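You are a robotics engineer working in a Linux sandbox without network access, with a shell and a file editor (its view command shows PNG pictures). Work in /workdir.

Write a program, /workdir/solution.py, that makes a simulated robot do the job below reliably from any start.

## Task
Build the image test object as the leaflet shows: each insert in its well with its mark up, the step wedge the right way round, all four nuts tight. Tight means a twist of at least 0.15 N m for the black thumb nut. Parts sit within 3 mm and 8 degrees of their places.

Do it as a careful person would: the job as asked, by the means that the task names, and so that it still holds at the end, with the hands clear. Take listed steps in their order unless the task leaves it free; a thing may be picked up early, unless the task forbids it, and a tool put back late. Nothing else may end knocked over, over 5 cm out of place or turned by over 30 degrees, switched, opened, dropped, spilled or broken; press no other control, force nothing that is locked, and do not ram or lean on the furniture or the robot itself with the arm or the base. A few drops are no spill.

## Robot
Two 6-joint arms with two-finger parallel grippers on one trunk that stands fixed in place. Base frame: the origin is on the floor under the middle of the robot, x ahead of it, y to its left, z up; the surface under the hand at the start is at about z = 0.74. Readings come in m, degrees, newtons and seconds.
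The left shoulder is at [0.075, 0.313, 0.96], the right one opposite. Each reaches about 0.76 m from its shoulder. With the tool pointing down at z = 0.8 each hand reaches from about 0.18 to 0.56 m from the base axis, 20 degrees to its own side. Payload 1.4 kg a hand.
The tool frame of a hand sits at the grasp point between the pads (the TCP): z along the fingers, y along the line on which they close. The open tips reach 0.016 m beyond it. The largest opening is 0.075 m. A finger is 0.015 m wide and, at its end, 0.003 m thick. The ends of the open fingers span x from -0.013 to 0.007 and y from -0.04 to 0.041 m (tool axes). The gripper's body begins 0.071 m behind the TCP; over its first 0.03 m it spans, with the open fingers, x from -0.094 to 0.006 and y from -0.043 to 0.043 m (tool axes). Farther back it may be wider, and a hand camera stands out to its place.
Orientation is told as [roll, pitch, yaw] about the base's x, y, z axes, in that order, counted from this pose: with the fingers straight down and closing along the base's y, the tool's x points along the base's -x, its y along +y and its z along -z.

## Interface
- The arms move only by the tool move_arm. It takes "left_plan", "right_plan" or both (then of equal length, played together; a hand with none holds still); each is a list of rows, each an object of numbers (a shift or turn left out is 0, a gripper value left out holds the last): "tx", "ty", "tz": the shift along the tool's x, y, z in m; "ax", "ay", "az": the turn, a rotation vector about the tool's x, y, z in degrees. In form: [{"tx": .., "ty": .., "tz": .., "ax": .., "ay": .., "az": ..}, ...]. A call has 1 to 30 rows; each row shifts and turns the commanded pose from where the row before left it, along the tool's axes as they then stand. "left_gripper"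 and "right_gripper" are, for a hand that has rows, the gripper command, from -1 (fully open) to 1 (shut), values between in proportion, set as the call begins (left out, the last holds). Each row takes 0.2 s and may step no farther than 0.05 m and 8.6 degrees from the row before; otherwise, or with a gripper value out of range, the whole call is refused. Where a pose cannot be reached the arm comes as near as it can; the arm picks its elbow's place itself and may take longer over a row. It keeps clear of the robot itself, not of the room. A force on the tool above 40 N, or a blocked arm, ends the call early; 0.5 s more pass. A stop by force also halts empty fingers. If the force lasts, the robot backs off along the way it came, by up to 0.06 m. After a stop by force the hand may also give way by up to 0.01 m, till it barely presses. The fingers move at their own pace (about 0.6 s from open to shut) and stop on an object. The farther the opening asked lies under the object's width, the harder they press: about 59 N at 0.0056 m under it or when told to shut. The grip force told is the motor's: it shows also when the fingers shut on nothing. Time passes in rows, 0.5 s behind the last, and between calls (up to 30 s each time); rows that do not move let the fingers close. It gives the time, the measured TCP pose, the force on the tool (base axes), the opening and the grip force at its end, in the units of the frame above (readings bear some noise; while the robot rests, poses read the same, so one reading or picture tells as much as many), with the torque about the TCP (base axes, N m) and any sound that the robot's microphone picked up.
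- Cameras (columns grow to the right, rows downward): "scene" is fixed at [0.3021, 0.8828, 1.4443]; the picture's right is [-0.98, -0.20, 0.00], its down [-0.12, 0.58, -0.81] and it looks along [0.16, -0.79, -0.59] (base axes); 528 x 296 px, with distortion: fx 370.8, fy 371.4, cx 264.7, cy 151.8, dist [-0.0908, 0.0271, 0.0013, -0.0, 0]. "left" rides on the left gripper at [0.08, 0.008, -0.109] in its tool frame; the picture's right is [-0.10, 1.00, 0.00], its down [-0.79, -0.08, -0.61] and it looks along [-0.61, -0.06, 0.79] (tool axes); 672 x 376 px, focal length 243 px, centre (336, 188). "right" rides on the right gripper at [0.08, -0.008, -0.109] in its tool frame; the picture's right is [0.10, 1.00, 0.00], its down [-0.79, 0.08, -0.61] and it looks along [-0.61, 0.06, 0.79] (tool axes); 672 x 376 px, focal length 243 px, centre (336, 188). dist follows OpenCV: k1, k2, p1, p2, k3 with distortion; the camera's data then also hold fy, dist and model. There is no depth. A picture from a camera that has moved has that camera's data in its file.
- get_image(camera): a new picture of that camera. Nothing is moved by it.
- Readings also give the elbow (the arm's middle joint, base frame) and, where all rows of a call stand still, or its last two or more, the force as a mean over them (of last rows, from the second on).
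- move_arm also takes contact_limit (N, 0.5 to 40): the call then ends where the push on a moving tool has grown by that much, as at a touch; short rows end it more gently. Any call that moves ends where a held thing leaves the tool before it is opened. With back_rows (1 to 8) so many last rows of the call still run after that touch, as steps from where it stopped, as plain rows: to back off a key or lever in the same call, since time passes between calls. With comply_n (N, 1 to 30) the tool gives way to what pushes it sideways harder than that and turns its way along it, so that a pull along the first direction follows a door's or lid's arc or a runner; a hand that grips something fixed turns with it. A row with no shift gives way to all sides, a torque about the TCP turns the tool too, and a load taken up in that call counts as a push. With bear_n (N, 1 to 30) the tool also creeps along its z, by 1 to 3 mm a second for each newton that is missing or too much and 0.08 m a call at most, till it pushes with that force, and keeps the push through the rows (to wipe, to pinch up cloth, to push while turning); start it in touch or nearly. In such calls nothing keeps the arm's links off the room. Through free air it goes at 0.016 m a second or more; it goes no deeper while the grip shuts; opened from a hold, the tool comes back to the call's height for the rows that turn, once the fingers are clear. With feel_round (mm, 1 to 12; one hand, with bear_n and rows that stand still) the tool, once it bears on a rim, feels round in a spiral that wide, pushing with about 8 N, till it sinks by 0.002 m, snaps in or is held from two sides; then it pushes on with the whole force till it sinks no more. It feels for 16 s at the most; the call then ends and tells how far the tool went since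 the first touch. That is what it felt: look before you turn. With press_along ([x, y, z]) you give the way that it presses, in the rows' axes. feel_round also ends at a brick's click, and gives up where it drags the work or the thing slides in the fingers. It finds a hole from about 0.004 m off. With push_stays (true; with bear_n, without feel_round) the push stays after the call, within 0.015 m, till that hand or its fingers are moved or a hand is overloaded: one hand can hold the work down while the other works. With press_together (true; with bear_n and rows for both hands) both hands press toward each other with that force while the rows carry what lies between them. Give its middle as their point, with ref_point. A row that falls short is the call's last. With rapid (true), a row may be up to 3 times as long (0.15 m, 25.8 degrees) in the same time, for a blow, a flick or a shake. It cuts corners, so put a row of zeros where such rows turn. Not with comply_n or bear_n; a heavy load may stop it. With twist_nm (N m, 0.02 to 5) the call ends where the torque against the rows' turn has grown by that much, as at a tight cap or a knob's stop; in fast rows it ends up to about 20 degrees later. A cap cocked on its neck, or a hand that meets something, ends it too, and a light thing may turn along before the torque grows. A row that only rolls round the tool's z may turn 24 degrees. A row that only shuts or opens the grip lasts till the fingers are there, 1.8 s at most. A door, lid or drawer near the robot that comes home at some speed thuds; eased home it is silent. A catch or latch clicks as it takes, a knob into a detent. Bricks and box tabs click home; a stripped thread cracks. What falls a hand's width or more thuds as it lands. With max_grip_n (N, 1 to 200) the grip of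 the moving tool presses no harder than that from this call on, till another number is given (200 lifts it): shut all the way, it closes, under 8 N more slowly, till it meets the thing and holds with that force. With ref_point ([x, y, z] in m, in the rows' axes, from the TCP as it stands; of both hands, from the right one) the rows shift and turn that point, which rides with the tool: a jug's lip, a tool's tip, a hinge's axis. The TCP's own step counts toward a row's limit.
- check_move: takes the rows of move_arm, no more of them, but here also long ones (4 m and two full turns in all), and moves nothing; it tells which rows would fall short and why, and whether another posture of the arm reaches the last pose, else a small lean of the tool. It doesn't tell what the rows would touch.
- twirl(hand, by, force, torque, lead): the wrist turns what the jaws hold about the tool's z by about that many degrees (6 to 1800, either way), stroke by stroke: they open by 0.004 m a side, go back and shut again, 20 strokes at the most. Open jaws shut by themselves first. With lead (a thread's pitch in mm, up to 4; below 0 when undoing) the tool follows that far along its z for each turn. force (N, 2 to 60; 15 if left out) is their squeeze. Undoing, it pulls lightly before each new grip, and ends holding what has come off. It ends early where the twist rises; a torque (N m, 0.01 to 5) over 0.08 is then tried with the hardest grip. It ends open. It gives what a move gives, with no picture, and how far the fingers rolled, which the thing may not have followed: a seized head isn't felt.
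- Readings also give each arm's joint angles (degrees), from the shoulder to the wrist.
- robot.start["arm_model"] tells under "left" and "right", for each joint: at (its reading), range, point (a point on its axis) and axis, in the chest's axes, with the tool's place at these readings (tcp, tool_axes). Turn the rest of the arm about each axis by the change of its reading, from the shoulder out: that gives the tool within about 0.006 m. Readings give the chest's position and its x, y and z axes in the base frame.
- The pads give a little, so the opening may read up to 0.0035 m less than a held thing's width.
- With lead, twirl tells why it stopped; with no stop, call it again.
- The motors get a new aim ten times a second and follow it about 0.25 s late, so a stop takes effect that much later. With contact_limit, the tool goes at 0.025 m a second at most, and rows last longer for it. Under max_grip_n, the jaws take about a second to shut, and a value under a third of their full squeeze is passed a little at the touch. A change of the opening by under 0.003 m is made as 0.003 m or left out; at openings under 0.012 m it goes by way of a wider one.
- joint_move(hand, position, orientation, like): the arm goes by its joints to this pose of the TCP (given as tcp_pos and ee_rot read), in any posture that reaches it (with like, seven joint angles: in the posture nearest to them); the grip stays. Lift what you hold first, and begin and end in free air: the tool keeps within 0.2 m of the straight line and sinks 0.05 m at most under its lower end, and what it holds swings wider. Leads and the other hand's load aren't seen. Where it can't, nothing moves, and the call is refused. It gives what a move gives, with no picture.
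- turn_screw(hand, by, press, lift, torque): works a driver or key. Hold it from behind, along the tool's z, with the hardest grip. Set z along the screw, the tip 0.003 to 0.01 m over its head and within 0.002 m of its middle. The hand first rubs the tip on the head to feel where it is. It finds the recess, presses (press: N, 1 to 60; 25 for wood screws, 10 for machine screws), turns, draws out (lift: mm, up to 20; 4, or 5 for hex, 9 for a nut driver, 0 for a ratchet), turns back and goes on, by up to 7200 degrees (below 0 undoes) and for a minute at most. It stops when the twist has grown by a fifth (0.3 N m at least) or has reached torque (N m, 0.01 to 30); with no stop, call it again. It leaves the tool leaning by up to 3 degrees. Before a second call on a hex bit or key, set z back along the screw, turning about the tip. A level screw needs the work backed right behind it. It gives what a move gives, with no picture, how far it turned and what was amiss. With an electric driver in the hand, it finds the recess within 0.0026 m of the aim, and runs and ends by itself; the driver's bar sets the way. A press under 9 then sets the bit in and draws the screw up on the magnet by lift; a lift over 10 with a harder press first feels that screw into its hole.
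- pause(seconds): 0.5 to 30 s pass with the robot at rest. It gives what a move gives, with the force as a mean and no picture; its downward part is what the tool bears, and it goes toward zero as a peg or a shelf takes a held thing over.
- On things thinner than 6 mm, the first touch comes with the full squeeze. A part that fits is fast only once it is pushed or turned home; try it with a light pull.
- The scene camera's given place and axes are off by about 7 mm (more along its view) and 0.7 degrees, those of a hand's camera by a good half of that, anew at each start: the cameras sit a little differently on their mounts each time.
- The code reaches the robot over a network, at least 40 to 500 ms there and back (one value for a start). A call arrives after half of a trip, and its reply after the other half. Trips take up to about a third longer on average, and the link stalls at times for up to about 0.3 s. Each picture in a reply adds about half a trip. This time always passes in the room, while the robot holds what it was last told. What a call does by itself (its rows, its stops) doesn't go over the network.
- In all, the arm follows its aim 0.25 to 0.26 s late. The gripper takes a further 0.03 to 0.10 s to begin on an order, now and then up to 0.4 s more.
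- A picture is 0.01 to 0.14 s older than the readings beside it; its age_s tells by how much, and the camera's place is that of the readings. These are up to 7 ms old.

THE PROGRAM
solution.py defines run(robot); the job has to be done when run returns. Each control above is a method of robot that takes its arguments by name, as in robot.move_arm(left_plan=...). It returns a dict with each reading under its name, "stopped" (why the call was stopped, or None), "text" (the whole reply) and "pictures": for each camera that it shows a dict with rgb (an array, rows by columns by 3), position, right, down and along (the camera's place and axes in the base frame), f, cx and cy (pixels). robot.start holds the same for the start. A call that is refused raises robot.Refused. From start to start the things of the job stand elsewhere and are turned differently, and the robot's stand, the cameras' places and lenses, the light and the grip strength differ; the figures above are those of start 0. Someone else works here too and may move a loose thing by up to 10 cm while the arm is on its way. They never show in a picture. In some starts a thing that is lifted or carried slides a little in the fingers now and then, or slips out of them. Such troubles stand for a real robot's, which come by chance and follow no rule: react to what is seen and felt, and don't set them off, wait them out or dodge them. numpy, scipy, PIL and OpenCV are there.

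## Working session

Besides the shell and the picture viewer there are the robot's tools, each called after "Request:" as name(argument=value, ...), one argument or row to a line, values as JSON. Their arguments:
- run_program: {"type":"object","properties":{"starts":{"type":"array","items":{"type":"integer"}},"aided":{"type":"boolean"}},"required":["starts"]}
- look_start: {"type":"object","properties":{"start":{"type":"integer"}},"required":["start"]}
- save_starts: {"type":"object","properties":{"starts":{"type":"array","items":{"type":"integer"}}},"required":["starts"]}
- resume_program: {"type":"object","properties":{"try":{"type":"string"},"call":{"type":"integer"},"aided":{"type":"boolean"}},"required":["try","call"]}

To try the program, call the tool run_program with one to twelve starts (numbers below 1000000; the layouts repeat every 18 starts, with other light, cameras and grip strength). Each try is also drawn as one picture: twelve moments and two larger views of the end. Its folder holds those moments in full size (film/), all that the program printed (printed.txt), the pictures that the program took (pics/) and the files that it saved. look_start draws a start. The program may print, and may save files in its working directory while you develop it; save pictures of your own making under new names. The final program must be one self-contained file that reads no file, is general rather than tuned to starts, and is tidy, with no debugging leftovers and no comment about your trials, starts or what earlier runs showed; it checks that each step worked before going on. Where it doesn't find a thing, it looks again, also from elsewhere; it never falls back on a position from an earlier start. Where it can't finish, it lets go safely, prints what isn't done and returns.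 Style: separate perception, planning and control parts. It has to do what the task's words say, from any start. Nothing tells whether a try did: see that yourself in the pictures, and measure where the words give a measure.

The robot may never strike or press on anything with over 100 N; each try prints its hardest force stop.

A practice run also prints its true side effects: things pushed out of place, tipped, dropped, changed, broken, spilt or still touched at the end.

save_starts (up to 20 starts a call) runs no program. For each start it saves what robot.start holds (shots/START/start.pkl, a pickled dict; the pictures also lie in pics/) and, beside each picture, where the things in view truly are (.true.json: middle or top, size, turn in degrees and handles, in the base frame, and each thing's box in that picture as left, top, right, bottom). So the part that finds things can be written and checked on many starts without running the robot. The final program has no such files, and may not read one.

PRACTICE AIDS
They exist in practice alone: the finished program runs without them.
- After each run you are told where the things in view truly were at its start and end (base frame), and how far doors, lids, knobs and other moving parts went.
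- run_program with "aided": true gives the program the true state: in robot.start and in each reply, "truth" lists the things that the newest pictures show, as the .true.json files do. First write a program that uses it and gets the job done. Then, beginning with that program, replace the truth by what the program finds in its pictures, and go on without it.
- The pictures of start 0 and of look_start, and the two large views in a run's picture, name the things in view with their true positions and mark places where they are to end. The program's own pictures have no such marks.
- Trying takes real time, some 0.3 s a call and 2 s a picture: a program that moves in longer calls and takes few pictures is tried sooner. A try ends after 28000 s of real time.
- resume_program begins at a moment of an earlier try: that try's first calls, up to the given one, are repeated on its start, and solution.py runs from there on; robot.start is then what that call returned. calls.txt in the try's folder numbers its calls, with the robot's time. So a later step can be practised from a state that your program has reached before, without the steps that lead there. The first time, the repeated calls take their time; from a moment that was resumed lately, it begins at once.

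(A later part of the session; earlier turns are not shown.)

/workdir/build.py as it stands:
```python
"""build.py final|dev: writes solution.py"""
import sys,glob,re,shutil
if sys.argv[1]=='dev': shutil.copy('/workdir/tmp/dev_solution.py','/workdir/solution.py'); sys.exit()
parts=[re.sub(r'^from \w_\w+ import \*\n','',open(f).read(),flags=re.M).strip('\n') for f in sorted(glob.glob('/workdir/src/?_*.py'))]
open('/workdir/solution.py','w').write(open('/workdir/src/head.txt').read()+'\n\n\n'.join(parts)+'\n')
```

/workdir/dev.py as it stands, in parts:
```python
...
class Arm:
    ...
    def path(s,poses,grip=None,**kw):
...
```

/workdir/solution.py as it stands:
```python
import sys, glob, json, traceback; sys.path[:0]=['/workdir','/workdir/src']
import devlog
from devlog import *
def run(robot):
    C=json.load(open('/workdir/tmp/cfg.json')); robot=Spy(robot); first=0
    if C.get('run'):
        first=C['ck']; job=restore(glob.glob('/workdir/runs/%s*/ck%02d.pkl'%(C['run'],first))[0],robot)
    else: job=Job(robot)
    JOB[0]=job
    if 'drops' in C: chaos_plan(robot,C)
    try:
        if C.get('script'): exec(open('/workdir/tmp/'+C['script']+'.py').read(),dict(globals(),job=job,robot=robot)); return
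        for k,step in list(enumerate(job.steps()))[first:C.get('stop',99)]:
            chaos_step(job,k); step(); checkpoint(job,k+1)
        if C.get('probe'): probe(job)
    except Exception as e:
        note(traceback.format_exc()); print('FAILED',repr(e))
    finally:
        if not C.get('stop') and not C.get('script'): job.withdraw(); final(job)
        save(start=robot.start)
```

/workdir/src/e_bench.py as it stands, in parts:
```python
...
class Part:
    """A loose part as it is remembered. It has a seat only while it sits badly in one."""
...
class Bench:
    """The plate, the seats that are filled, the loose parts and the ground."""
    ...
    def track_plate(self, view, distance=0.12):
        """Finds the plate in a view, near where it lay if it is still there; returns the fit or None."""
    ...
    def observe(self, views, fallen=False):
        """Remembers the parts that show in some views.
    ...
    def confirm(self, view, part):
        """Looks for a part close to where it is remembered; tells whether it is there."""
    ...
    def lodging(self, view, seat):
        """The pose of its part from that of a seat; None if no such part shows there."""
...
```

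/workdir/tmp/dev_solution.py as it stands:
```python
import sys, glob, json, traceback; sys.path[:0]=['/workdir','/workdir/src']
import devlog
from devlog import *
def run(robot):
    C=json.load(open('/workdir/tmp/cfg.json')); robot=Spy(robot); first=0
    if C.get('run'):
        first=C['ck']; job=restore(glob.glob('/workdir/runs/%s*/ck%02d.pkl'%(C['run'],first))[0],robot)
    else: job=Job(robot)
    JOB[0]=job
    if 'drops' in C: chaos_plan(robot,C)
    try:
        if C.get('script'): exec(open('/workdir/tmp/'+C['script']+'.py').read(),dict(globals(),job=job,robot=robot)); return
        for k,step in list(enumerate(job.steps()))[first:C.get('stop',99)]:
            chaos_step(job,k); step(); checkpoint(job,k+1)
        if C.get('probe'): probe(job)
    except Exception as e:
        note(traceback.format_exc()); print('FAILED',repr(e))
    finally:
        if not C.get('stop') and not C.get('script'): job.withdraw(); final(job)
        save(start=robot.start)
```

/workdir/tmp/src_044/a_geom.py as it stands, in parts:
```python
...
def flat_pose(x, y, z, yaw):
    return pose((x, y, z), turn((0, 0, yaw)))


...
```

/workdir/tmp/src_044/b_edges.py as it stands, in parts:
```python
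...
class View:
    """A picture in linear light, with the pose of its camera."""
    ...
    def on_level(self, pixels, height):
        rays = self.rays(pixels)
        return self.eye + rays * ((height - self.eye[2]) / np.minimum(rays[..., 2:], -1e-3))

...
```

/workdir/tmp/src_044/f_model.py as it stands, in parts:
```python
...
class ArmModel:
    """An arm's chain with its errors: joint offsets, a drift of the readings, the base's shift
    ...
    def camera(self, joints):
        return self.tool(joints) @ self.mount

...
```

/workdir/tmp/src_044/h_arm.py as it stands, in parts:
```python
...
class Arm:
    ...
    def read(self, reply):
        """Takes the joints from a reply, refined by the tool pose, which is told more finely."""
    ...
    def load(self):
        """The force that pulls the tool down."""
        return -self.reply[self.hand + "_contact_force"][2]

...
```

```bash
cd /workdir && cat src/b_edges.py src/c_plate.py src/f_model.py
```

```text
from a_geom import *
# ----------------------------------------------------------------------------
# Perception: pictures, and fitting known shapes to their edges
# ----------------------------------------------------------------------------

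GAMMA = 2.6
FAINT = 0.04
EDGE_BIAS = 0.15
WHITE, BLACK, ANY = np.full(3, 1 / 3), np.full(3, -1 / 3), np.zeros(3)


class View:
    """A picture in linear light, with the pose of its camera."""

    def __init__(self, picture, camera, gains=(1, 1, 1)):
        linear = (picture["rgb"].astype(np.float32) / 255) ** GAMMA * np.float32(gains)
        self.image = cv2.GaussianBlur(linear, (0, 0), 0.7)
        self.camera = camera
        self.focal = picture["f"]
        self.centre = np.array([picture["cx"], picture["cy"]]) - 0.5
        self.hidden = np.zeros(linear.shape[:2], np.uint8)

    @property
    def eye(self):
        return self.camera[:3, 3]

    def project(self, points):
        local = (points - self.eye) @ self.camera[:3, :3]
        return local[..., :2] / np.maximum(local[..., 2:], 1e-3) * self.focal + self.centre

    def rays(self, pixels):
        flat = (np.asarray(pixels, float) - self.centre) / self.focal
        return np.concatenate([flat, np.ones(flat.shape[:-1] + (1,))], -1) @ self.camera[:3, :3].T

    def on_level(self, pixels, height):
        rays = self.rays(pixels)
        return self.eye + rays * ((height - self.eye[2]) / np.minimum(rays[..., 2:], -1e-3))

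    def without(self, solids, margin):
        """The same view with convex solids, each given by its corners, counted as hiding it."""
        mask = np.zeros_like(self.hidden)
        for corners in solids:
            corners = corners[(corners - self.eye) @ self.camera[:3, 2] > 0.02]
            if len(corners) > 2:
                hull = cv2.convexHull(np.round(self.project(corners)).astype(np.int32))
                cv2.fillConvexPoly(mask, hull, 1)
        view = copy.copy(self)
        view.hidden = self.hidden | cv2.dilate(mask, np.ones((2 * margin + 1,) * 2, np.uint8))
        return view

    def from_above(self, grid):
        """Colours at a grid of points; not a number where they are out of sight."""
        pixels = self.project(grid)
        colours = sample(self.image, pixels)
        colours[sample(self.hidden, pixels, 1) > 0] = np.nan
        return colours


def level_grid(centre, half, cell, height):
    steps = np.arange(-round(half / cell), round(half / cell) + 1) * cell
    x, y = np.meshgrid(steps + centre[0], steps + centre[1])
    return np.dstack([x, y, np.full_like(x, height)])


def sample(image, pixels, outside=np.nan):
    grid = pixels.reshape(-1, pixels.shape[-2], 2).astype(np.float32)
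    values = cv2.remap(image, grid, None, cv2.INTER_LINEAR, borderMode=cv2.BORDER_CONSTANT,
                       borderValue=(outside,) * 4)
    return values.reshape(pixels.shape[:-1] + image.shape[2:])


def edges(points, along, outward, colour):
    """Rows of edge points: place, direction, outward side, and the colour that drops outward.

    A colour of zeros stands for a change of any kind.
    """
    return np.hstack(np.broadcast_arrays(np.atleast_2d(points), along, outward, colour))


def spokes(count):
    angles = (np.arange(count) + 0.5) * 2 * math.pi / count
    return np.c_[np.cos(angles), np.sin(angles), np.zeros(count)]


def circle_edges(centre, radius, colour, count=32):
    out = spokes(count)
    return edges(np.array(centre) + radius * out, np.cross(UP, out), out, colour)


def line_edges(start, end, outward, colour, spacing=0.003):
    start, end = np.array(start, float), np.array(end, float)
    count = max(1, round(np.linalg.norm(end - start) / spacing))
    steps = (np.arange(count)[:, None] + 0.5) / count
    return edges(start + steps * (end - start), unit(end - start), outward, colour)


def rectangle_edges(centre, half_x, half_y, colour, spacing=0.004):
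    rows = []
    for sign in (1, -1):
        for out, along in (((sign * half_x, 0, 0), (0, half_y - 0.002, 0)),
                           ((0, sign * half_y, 0), (half_x - 0.002, 0, 0))):
            middle = np.add(centre, out)
            rows.append(line_edges(middle - along, middle + along, unit(np.array(out)), colour,
                                   spacing))
    return np.vstack(rows)


def cylinder_edges(eye, radius, bottom, top, fillet, colour, count=40):
    """The outline of an upright cylinder with rounded rims, as seen from eye."""
    out, rows = spokes(count), []
    facing = out @ eye > radius
    for height, side in ((bottom + fillet, -1), (top - fillet, 1)):
        rim = circle_edges(height * UP, radius - fillet, colour, count)
        rise = eye[2] - height
        rim[:, :3] += fillet * unit(out * rise - np.outer(out @ eye - radius, UP)) * np.sign(rise)
        rows.append(rim[facing == (side * rise < 0)])
    distance = math.hypot(*eye[:2])
    for sign in (1, -1) if distance > 1.2 * radius else ():
        out = heading(bearing(eye) + sign * math.degrees(math.acos(radius / distance)))
        rows.append(line_edges(radius * out + bottom * UP, radius * out + top * UP, out, colour, 0.002))
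    return np.vstack(rows)


def crossing(eye, points, radius, bottom, top):
    """Whether the lines from eye through some points meet an upright cylinder."""
    sight = eye - points
    slope = sight[:, :2] / (sight[:, 2:] + 1e-9)
    rise = -(points[:, :2] * slope).sum(1) / (np.square(slope).sum(1) + 1e-9)
    rise = np.clip(rise, bottom - points[:, 2], top - points[:, 2])
    return np.linalg.norm(points[:, :2] + slope * rise[:, None], axis=1) < radius


class EdgeMatch:
    """Where the edges of a shape at a given pose are found in one view."""

    def __init__(self, view, shape, frame, reach):
        rows = shape(apply(inverse(frame), view.eye))
        points = apply(frame, rows[:, :3])
        pixels = view.project(points)
        keep = sample(view.hidden, pixels[None], 1)[0] == 0
        keep &= (points - view.eye) @ view.camera[:3, 2] > 0.03
        self.view, self.share = view, keep.mean()
        rows, points, pixels = rows[keep], points[keep], pixels[keep]
        self.local, self.normals, self.found = rows[:, :3], pixels, pixels
        self.strength = np.zeros(len(rows))
        if not len(rows):
            return
        along = view.project(points + 1e-4 * rows[:, 3:6] @ frame[:3, :3].T) - pixels
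        out = view.project(points + 1e-4 * rows[:, 6:9] @ frame[:3, :3].T) - pixels
        normals = unit(along[:, ::-1] * (1, -1))
        normals *= np.where((normals * out).sum(1) < 0, -1, 1)[:, None]
        offsets = np.arange(-reach - 1, reach + 1.01, 0.5)
        profiles = sample(view.image, pixels[:, None] + offsets[:, None] * normals[:, None])
        drops = np.nan_to_num(profiles[:, :-2] - profiles[:, 2:])
        colours = rows[:, 9:12]
        drops = np.where(colours.any(1)[:, None], np.einsum("nsc,nc->ns", drops, colours),
                         np.linalg.norm(drops, axis=2) / math.sqrt(3))
        offsets = offsets[1:-1]
        best = 1 + np.argmax((drops * np.exp(-0.5 * (offsets / reach) ** 2))[:, 1:-1], 1)
        index = np.arange(len(rows))
        before, peak, after = (drops[index, best + k] for k in (-1, 0, 1))
        bend = np.minimum(before - 2 * peak + after, -1e-9)
        shift = offsets[best] + np.clip(0.25 * (before - after) / bend, -0.5, 0.5)
        level = np.nan_to_num(profiles[index, best + 1].mean(1), nan=1.0)
        valid = (peak >= before) & (peak >= after) & np.isfinite(profiles).all((1, 2))
        self.strength = np.where(valid, peak / (level + 0.01), 0)
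        self.normals, self.found = normals, pixels + shift[:, None] * normals

    def misses(self, frame):
        """Distances in pixels from the found edges, and their slopes for a nudge of the frame."""
        view = self.view
        points = apply(frame, self.local)
        local = (points - view.eye) @ view.camera[:3, :3]
        flat = local[:, :2] / local[:, 2:]
        misses = ((flat * view.focal + view.centre - self.found) * self.normals).sum(1)
        slope = np.c_[self.normals, -(self.normals * flat).sum(1)] * view.focal / local[:, 2:]
        slope = slope @ view.camera[:3, :3].T
        return misses, np.c_[slope, np.radians(np.cross(points - frame[:3, 3], slope))]


class Fit:
    """The pose of a shape that best explains its edges in some views.

    spread holds the standard deviations of the guess (three shifts, three turns), in the axes
    of `axes`. support counts the edge points that agree with the result, and quality is their
    share of all that should show. All edges may seem shifted outward alike, by about EDGE_BIAS px.
    """

    def __init__(self, views, shape, guess, spread, reaches=(6, 4, 2.5, 2), start=None, axes=np.eye(3)):
        basis = np.kron(np.eye(2), axes)
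        prior = block_diag(basis @ np.diag(1 / np.square(spread)) @ basis.T, EDGE_BIAS ** -2)
        self.pose = guess if start is None else start
        for reach in reaches:
            matches = [EdgeMatch(view, shape, self.pose, reach) for view in views]
            trust = np.clip(np.concatenate([m.strength for m in matches]) / FAINT - 0.5, 0, 1)
            for scale in (0.5 * reach, 0.3 * reach, 0.2 * reach, 0.2 * reach):
                misses, slopes = map(np.concatenate, zip(*(m.misses(self.pose) for m in matches)))
                slopes = np.c_[slopes, np.ones(len(slopes))]
                weights = trust / (1 + (misses / scale) ** 2) / (0.3 + 0.1 * reach) ** 2
                information = slopes.T @ (slopes * weights[:, None]) + prior
                pull = prior[:, :6] @ difference(guess, self.pose) - slopes.T @ (weights * misses)
                self.pose = nudged(self.pose, np.linalg.solve(information, pull))
        self.matches, self.misses = matches, misses
        self.agree = trust * (np.abs(misses) < 0.8)
        self.support = self.agree.sum()
        self.quality = self.support / max(len(misses), 1)
        self.deviation = np.sqrt(np.diag(np.linalg.inv(information)))[:6]
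from b_edges import *
# ----------------------------------------------------------------------------
# Perception: the pink plate (+x toward its slot, +y away from its chest wall side)
# ----------------------------------------------------------------------------

TABLE = 0.74
PLATE_TOP = 0.76
PLATE_HALF = np.array([0.1, 0.0675])
PLATE_CORNERS = box(*np.outer(PLATE_HALF, (-1, 1)), (0,))
WELL_RADIUS, WELL_DEPTH = 0.0115, 0.01
WELLS = {(column, row): (-0.016 + 0.038 * column, 0.038 * row) for column in (-1, 0, 1) for row in (-1, 0, 1)}
SLOT, SLOT_HALF = (0.05925, 0.0), (0.00875, 0.03675)
STUDS = [(-0.086, -0.054), (0.086, 0.054), (-0.086, 0.054), (0.086, -0.054)]
STUD_RADIUS, STUD_HEIGHT = 0.003, 0.031
TABLE_COLOUR = np.array([0.72, 1.3, 0.98])
WORK_CENTRE = np.array([0.45, 0.0, PLATE_TOP])
PINK = (1, -0.3, 0)


def plate_shift(one, other):
    """How far the corners of the plate move between two poses."""
    return np.linalg.norm(apply(one, PLATE_CORNERS) - apply(other, PLATE_CORNERS), axis=1).max()


def colour_gains(view):
    """White balance that gives the bare table its usual colour."""
    colours = view.from_above(level_grid(WORK_CENTRE - (0.1, 0, 0), 0.2, 0.005, TABLE))
    colours = colours[np.isfinite(colours).all(2)] + 1e-3
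    shares = colours / colours.mean(1, keepdims=True)
    greenness = shares[:, 1] - shares[:, 0]
    return np.float32(TABLE_COLOUR / np.median(shares[greenness >= np.percentile(greenness, 60)], 0))


def plate_shape(seats):
    """Edges of the plate's face and of the tops of the parts in these seats, where nothing hides them."""
    hollows = np.vstack([circle_edges((*well, 0), WELL_RADIUS, PINK, 24) for well in WELLS.values()]
                        + [rectangle_edges((*SLOT, 0), *SLOT_HALF, PINK)])
    hollows[:, 6:9] *= -1
    rows = np.vstack([hollows, rectangle_edges((0, 0, 0), *PLATE_HALF, PINK)]
                     + [seat.kind.top + np.r_[seat.frame[:3, 3], np.zeros(9)] for seat in seats])
    posts = np.array([(x, y, STUD_RADIUS, STUD_HEIGHT) for x, y in STUDS]
                     + [post for seat in seats for post in seat.kind.posts(seat.frame)])
    offset, rise = posts[:, :2] - rows[:, None, :2], posts[:, 3] - rows[:, 2:3]

    def shape(eye):
        sight = eye - rows[:, :3]
        slope = (sight[:, :2] / sight[:, 2:])[:, None]
        height = np.clip((offset * slope).sum(2) / (np.square(slope).sum(2) + 1e-9), 0, rise)
        gaps = np.linalg.norm(offset - slope * height[..., None], axis=2) - posts[:, 2]
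        return rows[((gaps > 0.0015) | (rise < 0.002)).all(1)]
    return shape


def plate_template(cell, yaw, scale):
    x, y, _ = np.moveaxis(level_grid((0, 0), 0.135, cell, 0) @ turn((0, 0, yaw)) / scale, 2, 0)
    beyond = np.maximum(np.abs(x) - PLATE_HALF[0], np.abs(y) - PLATE_HALF[1])
    template = np.select([beyond < 0, beyond < 0.014], [1.0, -1.0])
    for well in WELLS.values():
        template[np.hypot(x - well[0], y - well[1]) < WELL_RADIUS] = -2
    template[(np.abs(x - SLOT[0]) < SLOT_HALF[0]) & (np.abs(y) < SLOT_HALF[1])] = -2
    return np.float32(template / scale)


def guesses_by_colour(view, centre, distance):
    """The likeliest poses of the bare plate within some distance of centre. The view's pose may be rough."""
    cell = 0.003
    grid = level_grid(centre, distance + 0.135, cell, PLATE_TOP)
    red, green, blue = np.moveaxis(view.from_above(grid), 2, 0)
    pink = np.nan_to_num(np.tanh(((red - green) / (red + green + 0.01) - 0.07) / 0.06))
    pink[blue < 0.2 * red] = -1
    found = []
    for yaw, scale in itertools.product(range(0, 360, 6), (0.9, 1.0, 1.1)):
        template = plate_template(cell, yaw, scale)
        _, score, _, (column, row) = cv2.minMaxLoc(cv2.matchTemplate(pink, template, cv2.TM_CCORR))
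        middle = grid[row + len(template) // 2, column + len(template) // 2]
        found.append((score, flat_pose(*(view.eye + (middle - view.eye) / scale), yaw)))
    guesses = [guess for _, guess in sorted(found, key=lambda entry: -entry[0])[:4]]
    return guesses + [spun(guesses[0], 180)]


def edge_slants(colours):
    """For each cell a complex number: near 1 in size on an edge, with twice the angle of the edge's normal."""
    north, east = np.gradient(np.log(colours + 0.01), axis=(0, 1))
    slants = np.nan_to_num(((east + 1j * north) ** 2).sum(2))
    return slants / (np.abs(slants) + 0.02)


def guesses_by_edges(view, seats, plate, distance):
    """The likeliest poses of the plate within some distance of where it lay, also where the cover dims its colour."""
    cell, margin = 0.003, 42
    rows = plate_shape(seats)(UP)[::2]
    layers = {z: edge_slants(view.from_above(level_grid(plate[:3, 3], distance + margin * cell, cell, PLATE_TOP + z)))
              for z in set(rows[:, 2])}
    size, found = len(layers[0]) - 2 * margin, []
    for yaw in yaw_of(plate) + np.arange(-75, 76, 3):
        corners = np.round(rows[:, :3] @ turn((0, 0, yaw)).T / cell).astype(int) + margin
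        slants = np.complex64((rows[:, 6:9] @ turn((0, 0, yaw)).T @ (1, -1j, 0)) ** 2)
        votes = sum(slant * layers[z][y:y + size, x:x + size]
                    for (x, y, _), z, slant in zip(corners, rows[:, 2], slants))
        _, score, _, place = cv2.minMaxLoc(np.float32(votes.real))
        found.append((score, flat_pose(*(plate[:2, 3] + cell * (np.array(place) - size // 2)), PLATE_TOP, yaw)))
    return [guess for _, guess in sorted(found, key=lambda entry: -entry[0])[:6]]


def fit_plate(view, seats, guesses, spread, least):
    """The best fit of the plate from some guesses; None if fewer than so many edge points show."""
    shape = plate_shape(seats)
    best = max((Fit([view], shape, guess, spread, (9, 7, 5, 4, 3, 2.5, 2, 2)) for guess in guesses),
               key=lambda fit: fit.support)
    return best if best.support > least and best.quality > 0.47 else None
from e_bench import *
# ----------------------------------------------------------------------------
# Perception: the arms as they truly are
# ----------------------------------------------------------------------------

STIFFNESS = np.radians([80.0, 80, 80, 10, 10, 10])
OPEN = 0.075
CAMERA_BOX = box((0.064, 0.096), (-0.026, 0.026), (-0.128, -0.092))


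def hand_solids(width):
    """The gripper at an opening as convex solids, in the tool frame."""
    solids = [box((-0.094, 0.006), (-0.046, 0.046), (-0.11, -0.062))]
    for side in (1, -1):
        tip, knee, root = (box((back, 0.006), side * (width / 2 + np.array([0, thick])), (z,))
                           for z, back, thick in ((0.016, -0.005, 0.0024), (-0.006, -0.023, 0.0063),
                                                  (-0.068, -0.072, 0.028)))
        solids += [np.stack(ends, 1).reshape(8, 3) for ends in ((tip, knee), (knee, root))]
    return solids


def finger_shape(width):
    """The outline of the finger tips as the hand's camera sees it."""
    lines = (((6, 2.7, 14), (6, 5.9, -4), (0, 1, 0), 1.5), ((4, 0.1, 16), (-3, 0.1, 16), (0, -1, 0), 1.5),
             ((-8, -0.2, 12.5), (-24, -0.2, -8), (0, -1, 0), 3), ((6, 0.5, 14.7), (6, 1.5, 14.7), UP, 0.3))
    rows = []
    for mirror in (np.ones(3), np.array([1, -1, 1])):
        for *ends, outward, spacing in lines:
            first, last = (np.array(ends) / 1000 + (0, width / 2, 0)) * mirror
            rows.append(line_edges(first, last, outward * mirror, BLACK, spacing / 1000))
    return lambda eye: np.vstack(rows)


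def read_pose(reply, hand):
    roll, pitch, yaw = reply[hand + "_ee_rot"]
    rotation = turn((0, 0, yaw)) @ turn((0, pitch, 0)) @ turn((roll, 0, 0)) @ TOOL_DOWN
    return pose(reply[hand + "_tcp_pos"], rotation)


class ArmModel:
    """An arm's chain with its errors: joint offsets, a drift of the readings, the base's shift
    and tilt, the fingers' shift and the camera's turn."""

    SPREADS = np.repeat([0.7, 1.5, 3, 1.5, 0.012, 0.012, 0.7, 0.0015, 0.5], [1, 2, 2, 1, 3, 3, 2, 3, 3])
    DRIFT_WEIGHTS = np.array([57.3] * 3 + [8.0] * 3)

    def __init__(self, start, hand):
        self.chain = Chain(start, hand)
        self.side = 1 if hand == "left" else -1
        self.shoulder = self.chain.points[0]
        picture = start["pictures"][hand]
        axes = orthonormal(np.array([picture["right"], picture["down"], picture["along"]]).T)
        self.seen_mount = inverse(read_pose(start, hand)) @ pose(picture["position"], axes)
        self.known, self.misfit = [], 0.0
        self.adjust(np.zeros(len(self.SPREADS)))

    def adjust(self, errors):
        self.errors = errors
        self.offsets, self.drift, shift, tilt, fingers, camera = np.split(errors, [6, 9, 12, 14, 17])
        self.base = pose(self.shoulder + shift, turn((*tilt, 0))) @ pose(-self.shoulder)
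        self.fingers = pose(fingers)
        self.mount = pose(rotation=turn(camera)) @ self.seen_mount

    def find_fingers(self, pictures, width):
        """Places the camera on the hand by where the finger tips show; tells whether they did."""
        views = [View(picture, self.seen_mount) for picture in pictures]
        fit = Fit(views, finger_shape(width), np.eye(4), [0.004] * 3 + [0.4] * 3, (14, 12, 9, 6, 4, 2.5, 2))
        if fit.quality > 0.6:
            self.seen_mount = inverse(fit.pose) @ self.seen_mount
            self.adjust(self.errors)
        return fit.quality > 0.6

    def bend(self, true_joints):
        """How far the joints truly stand from their readings."""
        slopes = self.chain.jacobian(true_joints)[1] * self.DRIFT_WEIGHTS[:, None]
        drift = np.r_[self.drift, 0, 0, 0] * self.DRIFT_WEIGHTS
        return self.offsets + slopes.T @ np.linalg.solve(slopes @ slopes.T + 0.045 ** 2 * np.eye(6), drift)

    def tool(self, joints):
        true_joints = joints + self.offsets
        for _ in range(5):
            true_joints = joints + self.bend(true_joints)
        return self.base @ self.chain.forward(true_joints) @ self.fingers

    def camera(self, joints):
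        return self.tool(joints) @ self.mount

    def azimuth(self, point):
        return bearing(point[:2] - self.shoulder[:2])

    def distance(self, points):
        return np.linalg.norm(points[..., :2] - self.shoulder[:2], axis=-1)

    def solve(self, goal, seed=None, elbow=17, margin=2):
        """Joint readings that put the tool at goal with the elbow bent; None if there are none."""
        if seed is None:
            azimuth = self.azimuth(goal[:3, 3])
            roll = wrap(bearing(goal[:3, 1]) - 90 - azimuth)
            if abs(roll) > 130:
                return None
            seed = np.array([-self.side * azimuth, 45, 70, 60, 90, self.side * roll])
        true_joints = self.chain.solve(inverse(self.base) @ goal @ inverse(self.fingers), seed + self.offsets)
        if true_joints is None:
            return None
        joints = true_joints - self.bend(true_joints)
        both, (low, high) = np.array([joints, true_joints]), self.chain.limits.T
        within = (both > low + margin).all() and (both < high - margin).all()
        return joints if within and both[:, 2].min() > elbow else None

    def lean(self, joints, force):
        """How far the soft joints must be aimed past their place to exert a force at the tool."""
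        return np.degrees(self.chain.jacobian(joints + self.offsets)[1][:3].T @ force) / STIFFNESS

    def calibrate(self, sightings, anchor):
        """Adjusts the errors so that all sightings agree; returns where the plate lay in the new ones.

        A sighting holds the joints, the plate's pose in the camera and that pose's deviation.
        known pairs the earlier ones with where the plate lay, and anchor tells that for the new ones, if it can.
        """
        count, (joints, seen, _) = len(self.SPREADS), sightings[-1]
        guess = levelled(self.camera(joints) @ seen, PLATE_TOP)

        def unpack(values):
            self.adjust(values[:count] * self.SPREADS)
            x, y, yaw = values[count:]
            return nudged(guess, np.array([x / 1000, y / 1000, 0, 0, 0, yaw])) if anchor is None else anchor

        def misfits(values):
            pairs = self.known + list(zip(sightings, itertools.repeat(unpack(values))))
            return np.concatenate([difference(self.camera(joints) @ seen, plate)
                                   / np.hypot(2 * deviation, [0.0008] * 3 + [0.2] * 3)
                                   for (joints, seen, deviation), plate in pairs] + [values[:count]])

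        first = np.r_[self.errors / self.SPREADS, np.zeros(3)]
        result = least_squares(misfits, first + 1e-3, loss="soft_l1", f_scale=2, ftol=1e-3, max_nfev=15)
        self.misfit = result.fun[-count - 6 * len(sightings):-count].std()
        return unpack(result.x)
```

```bash
cd /workdir && cat src/d_parts.py
```

```text
from c_plate import *
# ----------------------------------------------------------------------------
# Perception: the kinds of loose part
# ----------------------------------------------------------------------------

TRAY_FLOOR = 0.744
CELL = 0.0015
GREY_HUE, TABLE_HUE = (0.32, 0.355, 0.325), TABLE_COLOUR / 3


def likeness(colours, hue, tolerance):
    """How like a hue some colours are, whatever their brightness; 0 where out of sight."""
    shares = (colours + 5e-4) / (colours + 5e-4).sum(-1, keepdims=True)
    return np.nan_to_num(np.exp(-(np.linalg.norm(shares - np.float32(hue), axis=-1) / tolerance) ** 4))


def prominence(light):
    """The logarithm of each cell's brightness over that of its surroundings."""
    levels = 40 * np.log(np.nan_to_num(light, nan=0.15) / 0.002 + 1)
    return (levels - cv2.medianBlur(np.uint8(np.minimum(levels, 255)), 41)) / 40


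def disc(size):
    return cv2.getStructuringElement(cv2.MORPH_ELLIPSE, (size, size))


def whiteness(colours):
    return likeness(colours, GREY_HUE, 0.09) * np.clip(prominence(colours.min(2)) / 0.8, 0, 1)


def blackness(colours):
    """Dark spots, without thin lines such as the shadow of a rim."""
    dark = likeness(colours, GREY_HUE, 0.18) * np.clip(-prominence(colours.max(2)) / 1.3, 0, 1)
    return cv2.morphologyEx(dark, cv2.MORPH_OPEN, disc(11))


def peaks(score, least, most=14):
    """Cells whose score is the highest of their neighbourhood, best first."""
    rows, columns = np.nonzero((score == cv2.dilate(score, np.ones((15, 15), np.uint8))) & (score > least))
    return sorted(zip(rows, columns), key=lambda cell: -score[cell])[:most]


def ring_edges(centre, outer, inner, count):
    hole = circle_edges(centre, inner, BLACK, round(count * inner / outer) + 4)
    return np.vstack([circle_edges(centre, outer, WHITE, count), hole])


def floor_height(view, point):
    """The height of the tray or the table near a point, by the colour around it."""
    around = view.from_above((point * (1, 1, 0) + TRAY_FLOOR * UP + 0.024 * spokes(24))[None])
    grey, green = (likeness(around, hue, 0.06).sum() for hue in (GREY_HUE, TABLE_HUE))
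    return TRAY_FLOOR if grey >= green else TABLE


class Kind:
    """What all kinds share. A part's frame is at half its height, with z up as it stands.

    symmetry is the turn after which it looks the same (0: any), width what the fingers span,
    grip how far over its foot they end, sway how far it may tip between them, balance how far
    along its y its weight lies, and top holds the edges that show once it is seated.
    """

    symmetry, weight, balance, neck, sway, hue, reversible = 0, 0.0, 0.0, 0.0, 2.0, GREY_HUE, False
    top = np.zeros((0, 12))

    def __init__(self, name, width, height, grip):
        self.name, self.width, self.height, self.grip = name, width, height, grip

    @property
    def span(self):
        """How far the part reaches from its middle."""
        return np.linalg.norm(self.corners[:, :2], axis=1).max()

    def across(self, grasp):
        """What the fingers span with the tool at a pose in the part's frame."""
        return self.height if abs(grasp[2, 1]) > 0.7 else self.width

    def resting(self, frame, floor):
        return shifted(frame, UP * (floor - apply(frame, self.corners)[:, 2].min()))

    def settled(self, frame):
        """The pose into which the part rocks when it is let go."""
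        if abs(frame[2, 2]) < 0.7:
            return lying_pose(frame[:3, 3], bearing(frame[:3, 2]))
        upright = flat_pose(*frame[:3, 3], yaw_of(frame))
        return upright if frame[2, 2] > 0 or self.reversible else overturned(upright)

    def takes(self, yaws):
        """Whether a hand at these yaws to the part can take it."""
        return np.ones(len(yaws), bool)

    def posts(self, frame):
        """Upright cylinders (x, y, radius, top) that hide what the part hides."""
        return []

    def with_mark(self, view, frame):
        """The frame turned to where the part's mark points."""
        return frame

    def wrong_way_up(self, view, frame):
        """Whether a view belies a pose that fits the part's outline."""
        return False

    def turned_like(self, frame, other):
        """The frame, turned as near to the other as the part's symmetry allows."""
        angle = yaw_of(inverse(frame) @ other) * (max(lean_of(frame), lean_of(other)) < 45)
        return spun(frame, angle - (wrap(angle, self.symmetry) if self.symmetry else 0))

    def rivals(self, frame):
        """Poses that one view alone may confuse with this one."""
        return []

    def lodgings(self, depth):
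        """Poses, from that of its seat, in which the part may stay on its way in."""
        return [pose(rise * UP) for rise in np.arange(0, depth + 0.002, 0.004)]


class Round(Kind):
    """A cylinder, perhaps with a bore. contrast is how it differs from the ground."""

    def __init__(self, name, radius, height, grip, hue, contrast, bore=0.0, fillet=0.0006):
        super().__init__(name, 2 * radius, height, grip)
        self.radius, self.hue, self.contrast, self.bore, self.fillet = radius, hue, np.array(contrast), bore, fillet
        self.white = hue == GREY_HUE and self.contrast.sum() > 0
        self.corners = np.vstack([radius * spokes(12) + end * UP * height / 2 for end in (-1, 1)])
        self.bulk = self.corners

    def outline(self, eye):
        half = self.height / 2
        return cylinder_edges(eye, self.radius, -half, half, self.fillet, ANY if self.white else self.contrast)

    def shape(self, eye):
        half, rows = self.height / 2, [self.outline(eye)]
        if abs(eye[2]) - half > 0.25 * np.linalg.norm(eye):
            face = (0, 0, math.copysign(half, eye[2]))
            if eye[2] > 0 and len(self.top):
                rows = [rows[0][rows[0][:, 2] < half - self.fillet], self.top]
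            if self.white:
                rows.append(circle_edges(face, self.radius, ANY, 24)[spokes(24) @ eye > self.radius])
            if self.bore:
                rows.append(circle_edges(face, self.bore, BLACK, 12))
        return np.vstack(rows)

    def patches(self, eye):
        """Points of the surface that face the eye, and their hues."""
        around, sight = spokes(24), unit(eye)
        side = [self.radius * out + UP * (self.neck / 2 + (self.height - self.neck) * share)
                for out in around[around @ sight > 0.35] for share in (-0.25, 0, 0.25)]
        end = [0.6 * self.radius * out + UP * math.copysign(self.height / 2, eye[2])
               for out in around if abs(sight[2]) > 0.35]
        end_hue = GREY_HUE if len(self.top) and eye[2] > 0 else self.hue
        return np.array(side + end), np.array([self.hue] * len(side) + [end_hue] * len(end))

    def blocks(self, frame):
        """The room that the part takes, as rows of x, y, yaw, half sizes, rounding and top."""
        axis, top = frame[:3, 2], apply(frame, self.corners)[:, 2].max()
        return [(*frame[:2, 3], bearing(axis), self.height / 2 * math.hypot(*axis[:2]), 0, self.radius, top)]

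    @property
    def reversible(self):
        return not (self.neck or len(self.top))

    def rivals(self, frame):
        return [frame, overturned(frame)] if 25 < lean_of(frame) < 155 and not self.reversible else []

    def posts(self, frame):
        return [(*frame[:2, 3], self.radius, frame[2, 3] + self.height / 2)]

    def guesses(self, view, centre, distance, deck):
        """For each spot that looks like this kind: poses that stand, that have fallen, and that lean on something."""
        rise = self.height * (0.4 if len(self.top) else 0.8)
        grid = level_grid(centre, distance, CELL, (deck or TRAY_FLOOR) + rise)
        colours = view.from_above(grid)
        evidence = (whiteness(colours) if self.white else blackness(colours) if self.hue == GREY_HUE
                    else likeness(colours, self.hue, 0.19))
        for cell in peaks(cv2.GaussianBlur(evidence, (0, 0), 0.7 * self.radius / CELL), 0.13):
            pixel = view.project(grid[cell])
            floor = deck or floor_height(view, view.on_level(pixel, TRAY_FLOOR + 0.008))
            spot = view.on_level(pixel, floor + rise) * (1, 1, 0)
            away = 0.005 * unit((spot - view.eye) * (1, 1, 0))
            standing = [pose(spot + k * away + UP * (floor + self.height / 2)) for k in (0, 1, -1, 2, -2)]
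            middle = view.on_level(pixel, floor + self.radius)
            fallen = [lying_pose(middle, yaw) for yaw in range(0, 180 if self.reversible else 360, 30)]
            leaning = [frame @ pose(rotation=turn((0, tip, 0))) @ pose(shift * UP)
                       for frame in fallen for tip, shift in box((-60, -30, 30, 60), (0, 0.005))]
            yield standing, fallen + ([] if self.reversible else [overturned(frame) for frame in standing]), leaning


class Nut(Round):
    """A thumb nut: a wide head on a thin neck."""

    neck, neck_radius = 0.005, 0.007

    def outline(self, eye):
        half = self.height / 2
        head, neck = (self.radius, self.neck - half, half), (self.neck_radius, -half, self.neck - half)
        outlines = [cylinder_edges(eye, *head, self.fillet, BLACK), cylinder_edges(eye, *neck, self.fillet, BLACK, 24)]
        return np.vstack([rows[~crossing(eye, rows[:, :3], *other)] for rows, other in zip(outlines, (neck, head))])

    def wrong_way_up(self, view, frame):
        """Seen at a slant, the dark bore shows either in the head's upper face or a neck's height above it."""
        slant = math.degrees(math.acos(unit(view.eye - frame[:3, 3])[2]))
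        face = apply(frame, UP * self.neck / 2) + UP * (self.height - self.neck) / 2
        bores = face + np.vstack([0.001 * spokes(8), 0.0022 * spokes(8)]) + np.outer((0, self.neck), UP)[:, None]
        low, high = np.log(sample(view.image, view.project(bores), 0).sum(2) + 1e-3).mean(1)
        neck_up = high - low < 0.01 * (slant - 10)
        return slant > 15 and abs(frame[2, 2]) > 0.95 and neck_up == (frame[2, 2] > 0)


class Insert(Round):
    """An insert. The dark mark on its white label repeats so many times a turn, first at mark_yaw."""

    def __init__(self, name, hue, contrast, repeats=0, mark_yaw=0):
        super().__init__(name, 0.011, 0.028, 0.014, hue, contrast, fillet=0.0012)
        self.repeats, self.mark_yaw, self.symmetry = repeats, mark_yaw, repeats and 360 // repeats
        self.top = circle_edges((0, 0, self.height / 2 - 0.0007), 0.0083, -self.contrast, 24)

    def with_mark(self, view, frame):
        if not self.repeats:
            return frame
        label = level_grid((0, 0), 0.0075, 0.0003, self.height / 2)
        light = sample(view.image, view.project(apply(frame, label)), 0).sum(2) + 1e-6
        ink = 1 - light / cv2.morphologyEx(light, cv2.MORPH_CLOSE, disc(15))
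        spots = label @ (1, 1j, 0)
        wave = ink * np.exp(1j * self.repeats * np.angle(spots) - ((np.abs(spots) - 0.0045) / 0.0018) ** 2)
        return spun(frame, np.degrees(np.angle(wave.sum())) / self.repeats - self.mark_yaw)


class Wedge(Kind):
    """The step wedge, with its high end toward its +y."""

    symmetry, weight, balance, sway = 360, 0.6, 0.004, 4.0
    treads = [(0.0144 * (step - 2), 0.002 + 0.003 * step) for step in range(5)]
    corners = box((-0.008, 0.008), (-0.036, 0.036), (-0.014, 0.014)) - np.outer([0, 1, 0, 0] * 2, 0.012 * UP)
    bulk = filled(corners)
    top = np.vstack([line_edges((side * 0.008, y - 0.006, z), (side * 0.008, y + 0.006, z), (side, 0, 0), ANY, 0.002)
                     for (y, z), side in itertools.product(treads, (1, -1))])

    def takes(self, yaws):
        return yaws % 180 == 90

    def rivals(self, frame):
        return [spun(frame, flip) @ pose((0, 0.0144 * steps, 0)) for flip in (0, 180) for steps in range(-2, 3)]

    def lodgings(self, depth):
        return super().lodgings(depth) + [pose((0, end * shift, depth / 2), turn((8 * end, 0, 0)))
                                          for end in (1, -1) for shift in (0.002, 0.004, 0.006, 0.008)]

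    def shape(self, eye):
        def across(y, z, side, colour):
            return line_edges((-0.006, y, z), (0.006, y, z), (0, side, 0), colour, 0.002)

        rows = [self.top, across(-0.036, 0.002, -1, ANY), across(0.036, 0.014, 1, ANY)]
        if abs(eye[1]) > 0.05:
            rows.append(across(math.copysign(0.036, eye[1]), -0.014, np.sign(eye[1]), ANY))
        for y, z in self.treads[1:]:
            if y - 0.0072 - eye[1] > 0.2 * np.linalg.norm(eye):
                rows += [across(y - 0.0072, z, -1, WHITE), across(y - 0.0072, z - 0.003, 1, WHITE)]
        return np.vstack(rows)

    def patches(self, eye):
        points = np.array([(x, y, z) for y, z in self.treads for x in (-0.004, 0.004)])
        return points, np.array([self.hue] * len(points))

    def blocks(self, frame):
        return [(*frame[:2, 3], bearing(frame[:3, 1]), 0.036, 0.008 + 0.006 * abs(frame[2, 0]), 0,
                 apply(frame, self.corners)[:, 2].max())]

    def posts(self, frame):
        return [(x, y, 0.008, z) for x, y, z in apply(frame, [(0, y, z) for y, z in self.treads])]

    def guesses(self, view, centre, distance, deck):
        grid = level_grid(centre, distance + 0.05, CELL, (deck or TRAY_FLOOR) + 0.022)
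        evidence = whiteness(view.from_above(grid)) ** 0.5
        yaws, scores = range(0, 180, 10), []
        for yaw in yaws:
            x, y, _ = np.moveaxis(np.abs(level_grid((0, 0), 0.048, CELL, 0) @ turn((0, 0, yaw))), 2, 0)
            bar = (x < 0.008) & (y < 0.036)
            rim = (x < 0.016) & (y < 0.046) & ~bar
            scores.append(cv2.filter2D(evidence, -1, np.float32(bar / bar.sum() - rim / rim.sum())))
        for cell in peaks(np.max(scores, 0), 0.2, 4):
            floor = deck or floor_height(view, grid[cell])
            middle = view.on_level(view.project(grid[cell]), floor + 0.022) - 0.008 * UP
            yaw = yaws[np.argmax([score[cell] for score in scores])]
            yield [[flat_pose(*middle, yaw + spin) for spin in (0, 8, -8, 180, 188, 172)]]


class Cover(Kind):
    """The clear cover, which shows only by the white rims of its holes and of its collar."""

    symmetry, weight, sheet = 180, 1.9, 0.006
    holes = np.array([(x, y, -0.0035) for x, y in STUDS])
    corners = box(*np.outer(PLATE_HALF, (-1, 1)), (-0.0095, -0.0035))
    bulk = filled(corners, 0.008)
    top = np.vstack([ring_edges(hole, 0.0083, 0.0037, 16) for hole in holes]
                    + [ring_edges((0, 0, 0.0095), 0.018, 0.013, 20)])

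    def takes(self, yaws):
        """Only so do the rims of two holes show while it is held."""
        return np.abs(wrap(yaws - 90, 180)) < 45

    def shape(self, eye):
        return self.top

    def patches(self, eye):
        points = np.vstack([hole + 0.006 * spokes(6) for hole in self.holes])
        return points, np.array([self.hue] * len(points))

    def blocks(self, frame):
        x, y, z = frame[:3, 3]
        return [(x, y, yaw_of(frame), *PLATE_HALF, 0, z - 0.0035), (x, y, 0, 0, 0, 0.018, z + 0.0095)]

    def posts(self, frame):
        return [(*frame[:2, 3], 0.018, frame[2, 3] + self.height / 2)]

    def pinned(self, view, pixels, levels, rolls):
        """Poses with any two holes on two pixels, each at one of some levels, and rolled about the line between."""
        spots = np.vstack([view.on_level(pixels, level) for level in levels])
        frames = []
        for one, other in itertools.combinations(self.holes[:3], 2):
            first, second = spots[np.argwhere(np.abs(cdist(spots, spots) / np.linalg.norm(other - one) - 1)
                                              < 0.05 / len(levels) ** 0.4).T]
            along = unit(second - first)
            across = unit(np.cross(UP, along))
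            axes = np.tile(np.eye(4), (len(along), 1, 1))
            axes[:, :3] = np.stack([along, across, np.cross(along, across), (first + second) / 2], 2)
            middle = flat_pose(*(one + other) / 2, bearing(other - one))
            frames += [axes @ pose(rotation=turn((roll, 0, 0))) @ inverse(middle) for roll in rolls]
        return np.concatenate(frames)

    def guesses(self, view, centre, distance, deck):
        """Poses, level and tilted, in which the rims of the holes and of the collar fall on white."""
        level = (deck or TRAY_FLOOR) + self.sheet
        grid = level_grid(centre, distance + 0.12, CELL, level)
        evidence = whiteness(view.from_above(grid))
        spots = cv2.GaussianBlur(evidence, (0, 0), 0.006 / CELL) - cv2.GaussianBlur(evidence, (0, 0), 0.012 / CELL)
        pixels = view.project(np.reshape([grid[cell] for cell in peaks(spots, 0.08, 24)], (-1, 3)))

        def shown(image, frames, points):
            placed = points @ frames[:, :3, :3].transpose(0, 2, 1) + frames[:, None, :3, 3]
            cells = np.round((view.on_level(view.project(placed), level) - grid[0, 0]) / CELL).astype(int)
            return image[tuple(np.clip(cells, 0, len(image) - 1).T[1::-1])]

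        def likeliest(frames):
            frames = frames[(frames[:, 2, :3] @ self.corners.T).min(1) + frames[:, 2, 3] > TABLE - 0.008]
            holes = np.minimum(shown(spots, frames, self.holes), 0.15).sum(0)
            rim, bore = (shown(evidence, frames, radius * spokes(8) + UP * self.height / 2).mean(0)
                         for radius in (0.0155, 0.007))
            return list(frames[np.argsort(0.3 * (bore - rim) - holes)[:8]])

        yield (likeliest(self.pinned(view, pixels, *ways))
               for ways in (([level], [0]), (TABLE + np.arange(0.008, 0.1, 0.009), range(-30, 31, 5))))


BLUE = Insert("blue insert", (0.04, 0.21, 0.75), (-0.6, -0.4, 0), repeats=2, mark_yaw=45)
YELLOW = Insert("yellow insert", (0.6, 0.39, 0.01), (0.25, 0.25, -1), repeats=5)
GREEN = Insert("green insert", (0.05, 0.78, 0.17), (-0.5, 0, -0.5))
SPACER = Round("spacer", 0.008, 0.018, 0.006, GREY_HUE, WHITE, bore=0.0034)
NUT = Nut("nut", 0.0122, 0.014, 0.0045, GREY_HUE, BLACK, bore=0.003)
PLUG = Round("red plug", 0.012, 0.022, 0.0135, (0.87, 0.07, 0.06), (0, -0.6, -0.4), fillet=0.002)
WEDGE = Wedge("step wedge", 0.016, 0.028, 0.013)
COVER = Cover("cover", 0.036, 0.019, 0.0085)
KINDS = [BLUE, YELLOW, GREEN, PLUG, COVER, WEDGE, NUT, SPACER]


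class Sighting:
    """A kind of part fitted to a view from a guess, and how well its edges and colours agree.

    Only what lies above a height in the part's frame is taken to show.
    """

    def __init__(self, view, kind, guess, spread, above=-1.0, **options):
        def shape(eye):
            rows = kind.shape(eye)
            return rows[rows[:, 2] > above]

        fit = Fit([view], shape, guess, spread, **options)
        self.view, self.kind, self.quality = view, kind, fit.quality
        self.pose = kind.with_mark(view, fit.pose) if lean_of(fit.pose) < 20 else fit.pose
        if kind.reversible and lean_of(fit.pose) > 110:
            self.pose = overturned(fit.pose)
        self.share = fit.matches[0].share
        points, hues = kind.patches(apply(inverse(fit.pose), view.eye))
        colours = view.from_above(apply(fit.pose, points)[None])[0]
        seen = np.isfinite(colours).all(1) & (points[:, 2] > above)
        tolerance = {WEDGE: 0.1, COVER: 0.1, SPACER: 0.15}.get(kind, 0.22)
        self.colour = likeness(colours[seen], hues[seen], tolerance).sum() / max(seen.sum(), 1)
        self.score = self.colour * (fit.support - 0.5 * (len(fit.misses) - fit.support))
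        self.good = (self.quality > 0.55 and self.colour > 0.7 and self.share > 0.45
                     and not kind.wrong_way_up(view, fit.pose))
        self.range = np.linalg.norm(fit.pose[:3, 3] - view.eye)


def best_sighting(view, kind, guesses, spread, **options):
    sightings = [Sighting(view, kind, guess, spread, **options) for guess in guesses]
    return max(sightings, key=lambda sighting: (sighting.good, sighting.score), default=None)


def detect(view, kind, centre, distance, fallen, deck=None):
    """All good sightings of a kind within about that distance of centre: on the ground, or at a deck's height.

    A part counts as standing unless it fits much better as fallen, and as leaning only if neither fits well.
    """
    lying = [0.006] * 3 + [6] * 3 if kind is COVER else [0.006, 0.006, 0.002, 0.3, 0.3, 20]
    postures = [([0.006, 0.006, 0.002, 0.3, 0.3, 6], 0, 1, 0.85), (lying, 0.68, 1, 0.65),
                ([0.006] * 3 + [15, 15, 20], 0.8 if kind.hue == GREY_HUE else 0.68, 0.87, 0)]
    found = []
    for groups in kind.guesses(view, centre, distance, deck):
        best = None
        for (spread, least, steepest, enough), guesses in zip(postures if fallen else postures[:1], groups):
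            other = best_sighting(view, kind, guesses, spread)
            if other and other.good and other.quality > least and abs(other.pose[2, 2]) <= steepest + 1e-6:
                best = other if not best or other.score > 1.25 * best.score else best
            if best and best.quality > enough:
                break
        found += [best] if best else []
    return found
```

```bash
cd /workdir && cat r; cat > tmp/fz.py <<'EOF'
import sys,pickle,glob,time; sys.path[:0]=['/workdir','/workdir/src']
from i_job import *
st=pickle.load(open(sorted(glob.glob('/workdir/shots/*/start.pkl'))[0],'rb'))
rng=np.random.default_rng(0)
for hand in ('left','right'):
    m=ArmModel(st,hand); j=np.array(st[hand+'_joint angles'])[JOINTS]
    p=dict(st['pictures'][hand]); rgb=p['rgb']
    for name,img in (('black',rgb*0),('white',rgb*0+255),('grey',rgb*0+128),('noise',rng.integers(0,255,rgb.shape).astype(np.uint8)),('flip',rgb[::-1].copy())):
        p['rgb']=img; v=View(p,m.camera(j)); t=time.time()
        b=Bench(); b.plate=flat_pose(.35,0,PLATE_TOP,90)
        b.observe([v],True); r=b.track_plate(v); b.filled=b.seats[:15]; r2=b.track_plate(v); b.observe([v],True)
        l=[b.lodging(v,s) is not None for s in b.seats]
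        c=[b.confirm(v,Part(k,flat_pose(*v.on_level(v.centre,TABLE+.01),0),1.)) for k in KINDS]
        print(hand,name,len(b.parts),r,r2,sum(l),sum(c),round(time.time()-t,1))
EOF
./r fz; rm -f dev.txt
```

```text
#!/bin/sh
cd /workdir; python3 -c "import sys; sys.path[:0]=['/workdir','/workdir/src']; sys.argv=sys.argv[1:]; exec(open('tmp/'+sys.argv[0]+'.py').read())" "$@"
left black 0 None None 0 0 2.7
left white 0 None None 0 0 2.1
left grey 0 None None 0 0 2.1
left noise 0 None None 4 0 13.4
left flip 1 None None 0 0 24.1
right black 0 None None 0 0 3.2
right white 0 None None 0 0 2.0
right grey 0 None None 0 0 2.1
right noise 0 None None 8 0 8.4
right flip 1 None None 0 0 49.1
```

```bash
cd /workdir && python3 build.py final && python3 -c "import ast;ast.parse(open('solution.py').read())" && wc -l solution.py && awk 'length>120' solution.py; grep -n "open(\|import \|truth" solution.py; rm -rf tmp/src_049; cp -r src tmp/src_049; python3 -c "print([(s,s%18) for s in range(40020,40020+12*2017,2017)])"
```

```text
2344 solution.py
11:import contextlib
12:import copy
13:import functools
14:import itertools
15:import math
17:import cv2
18:import numpy as np
19:from scipy.linalg import block_diag
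20:from scipy.optimize import least_squares
21:from scipy.spatial.distance import cdist
[(40020, 6), (42037, 7), (44054, 8), (46071, 9), (48088, 10), (50105, 11), (52122, 12), (54139, 13), (56156, 14), (58173, 15), (60190, 16), (62207, 17)]
```

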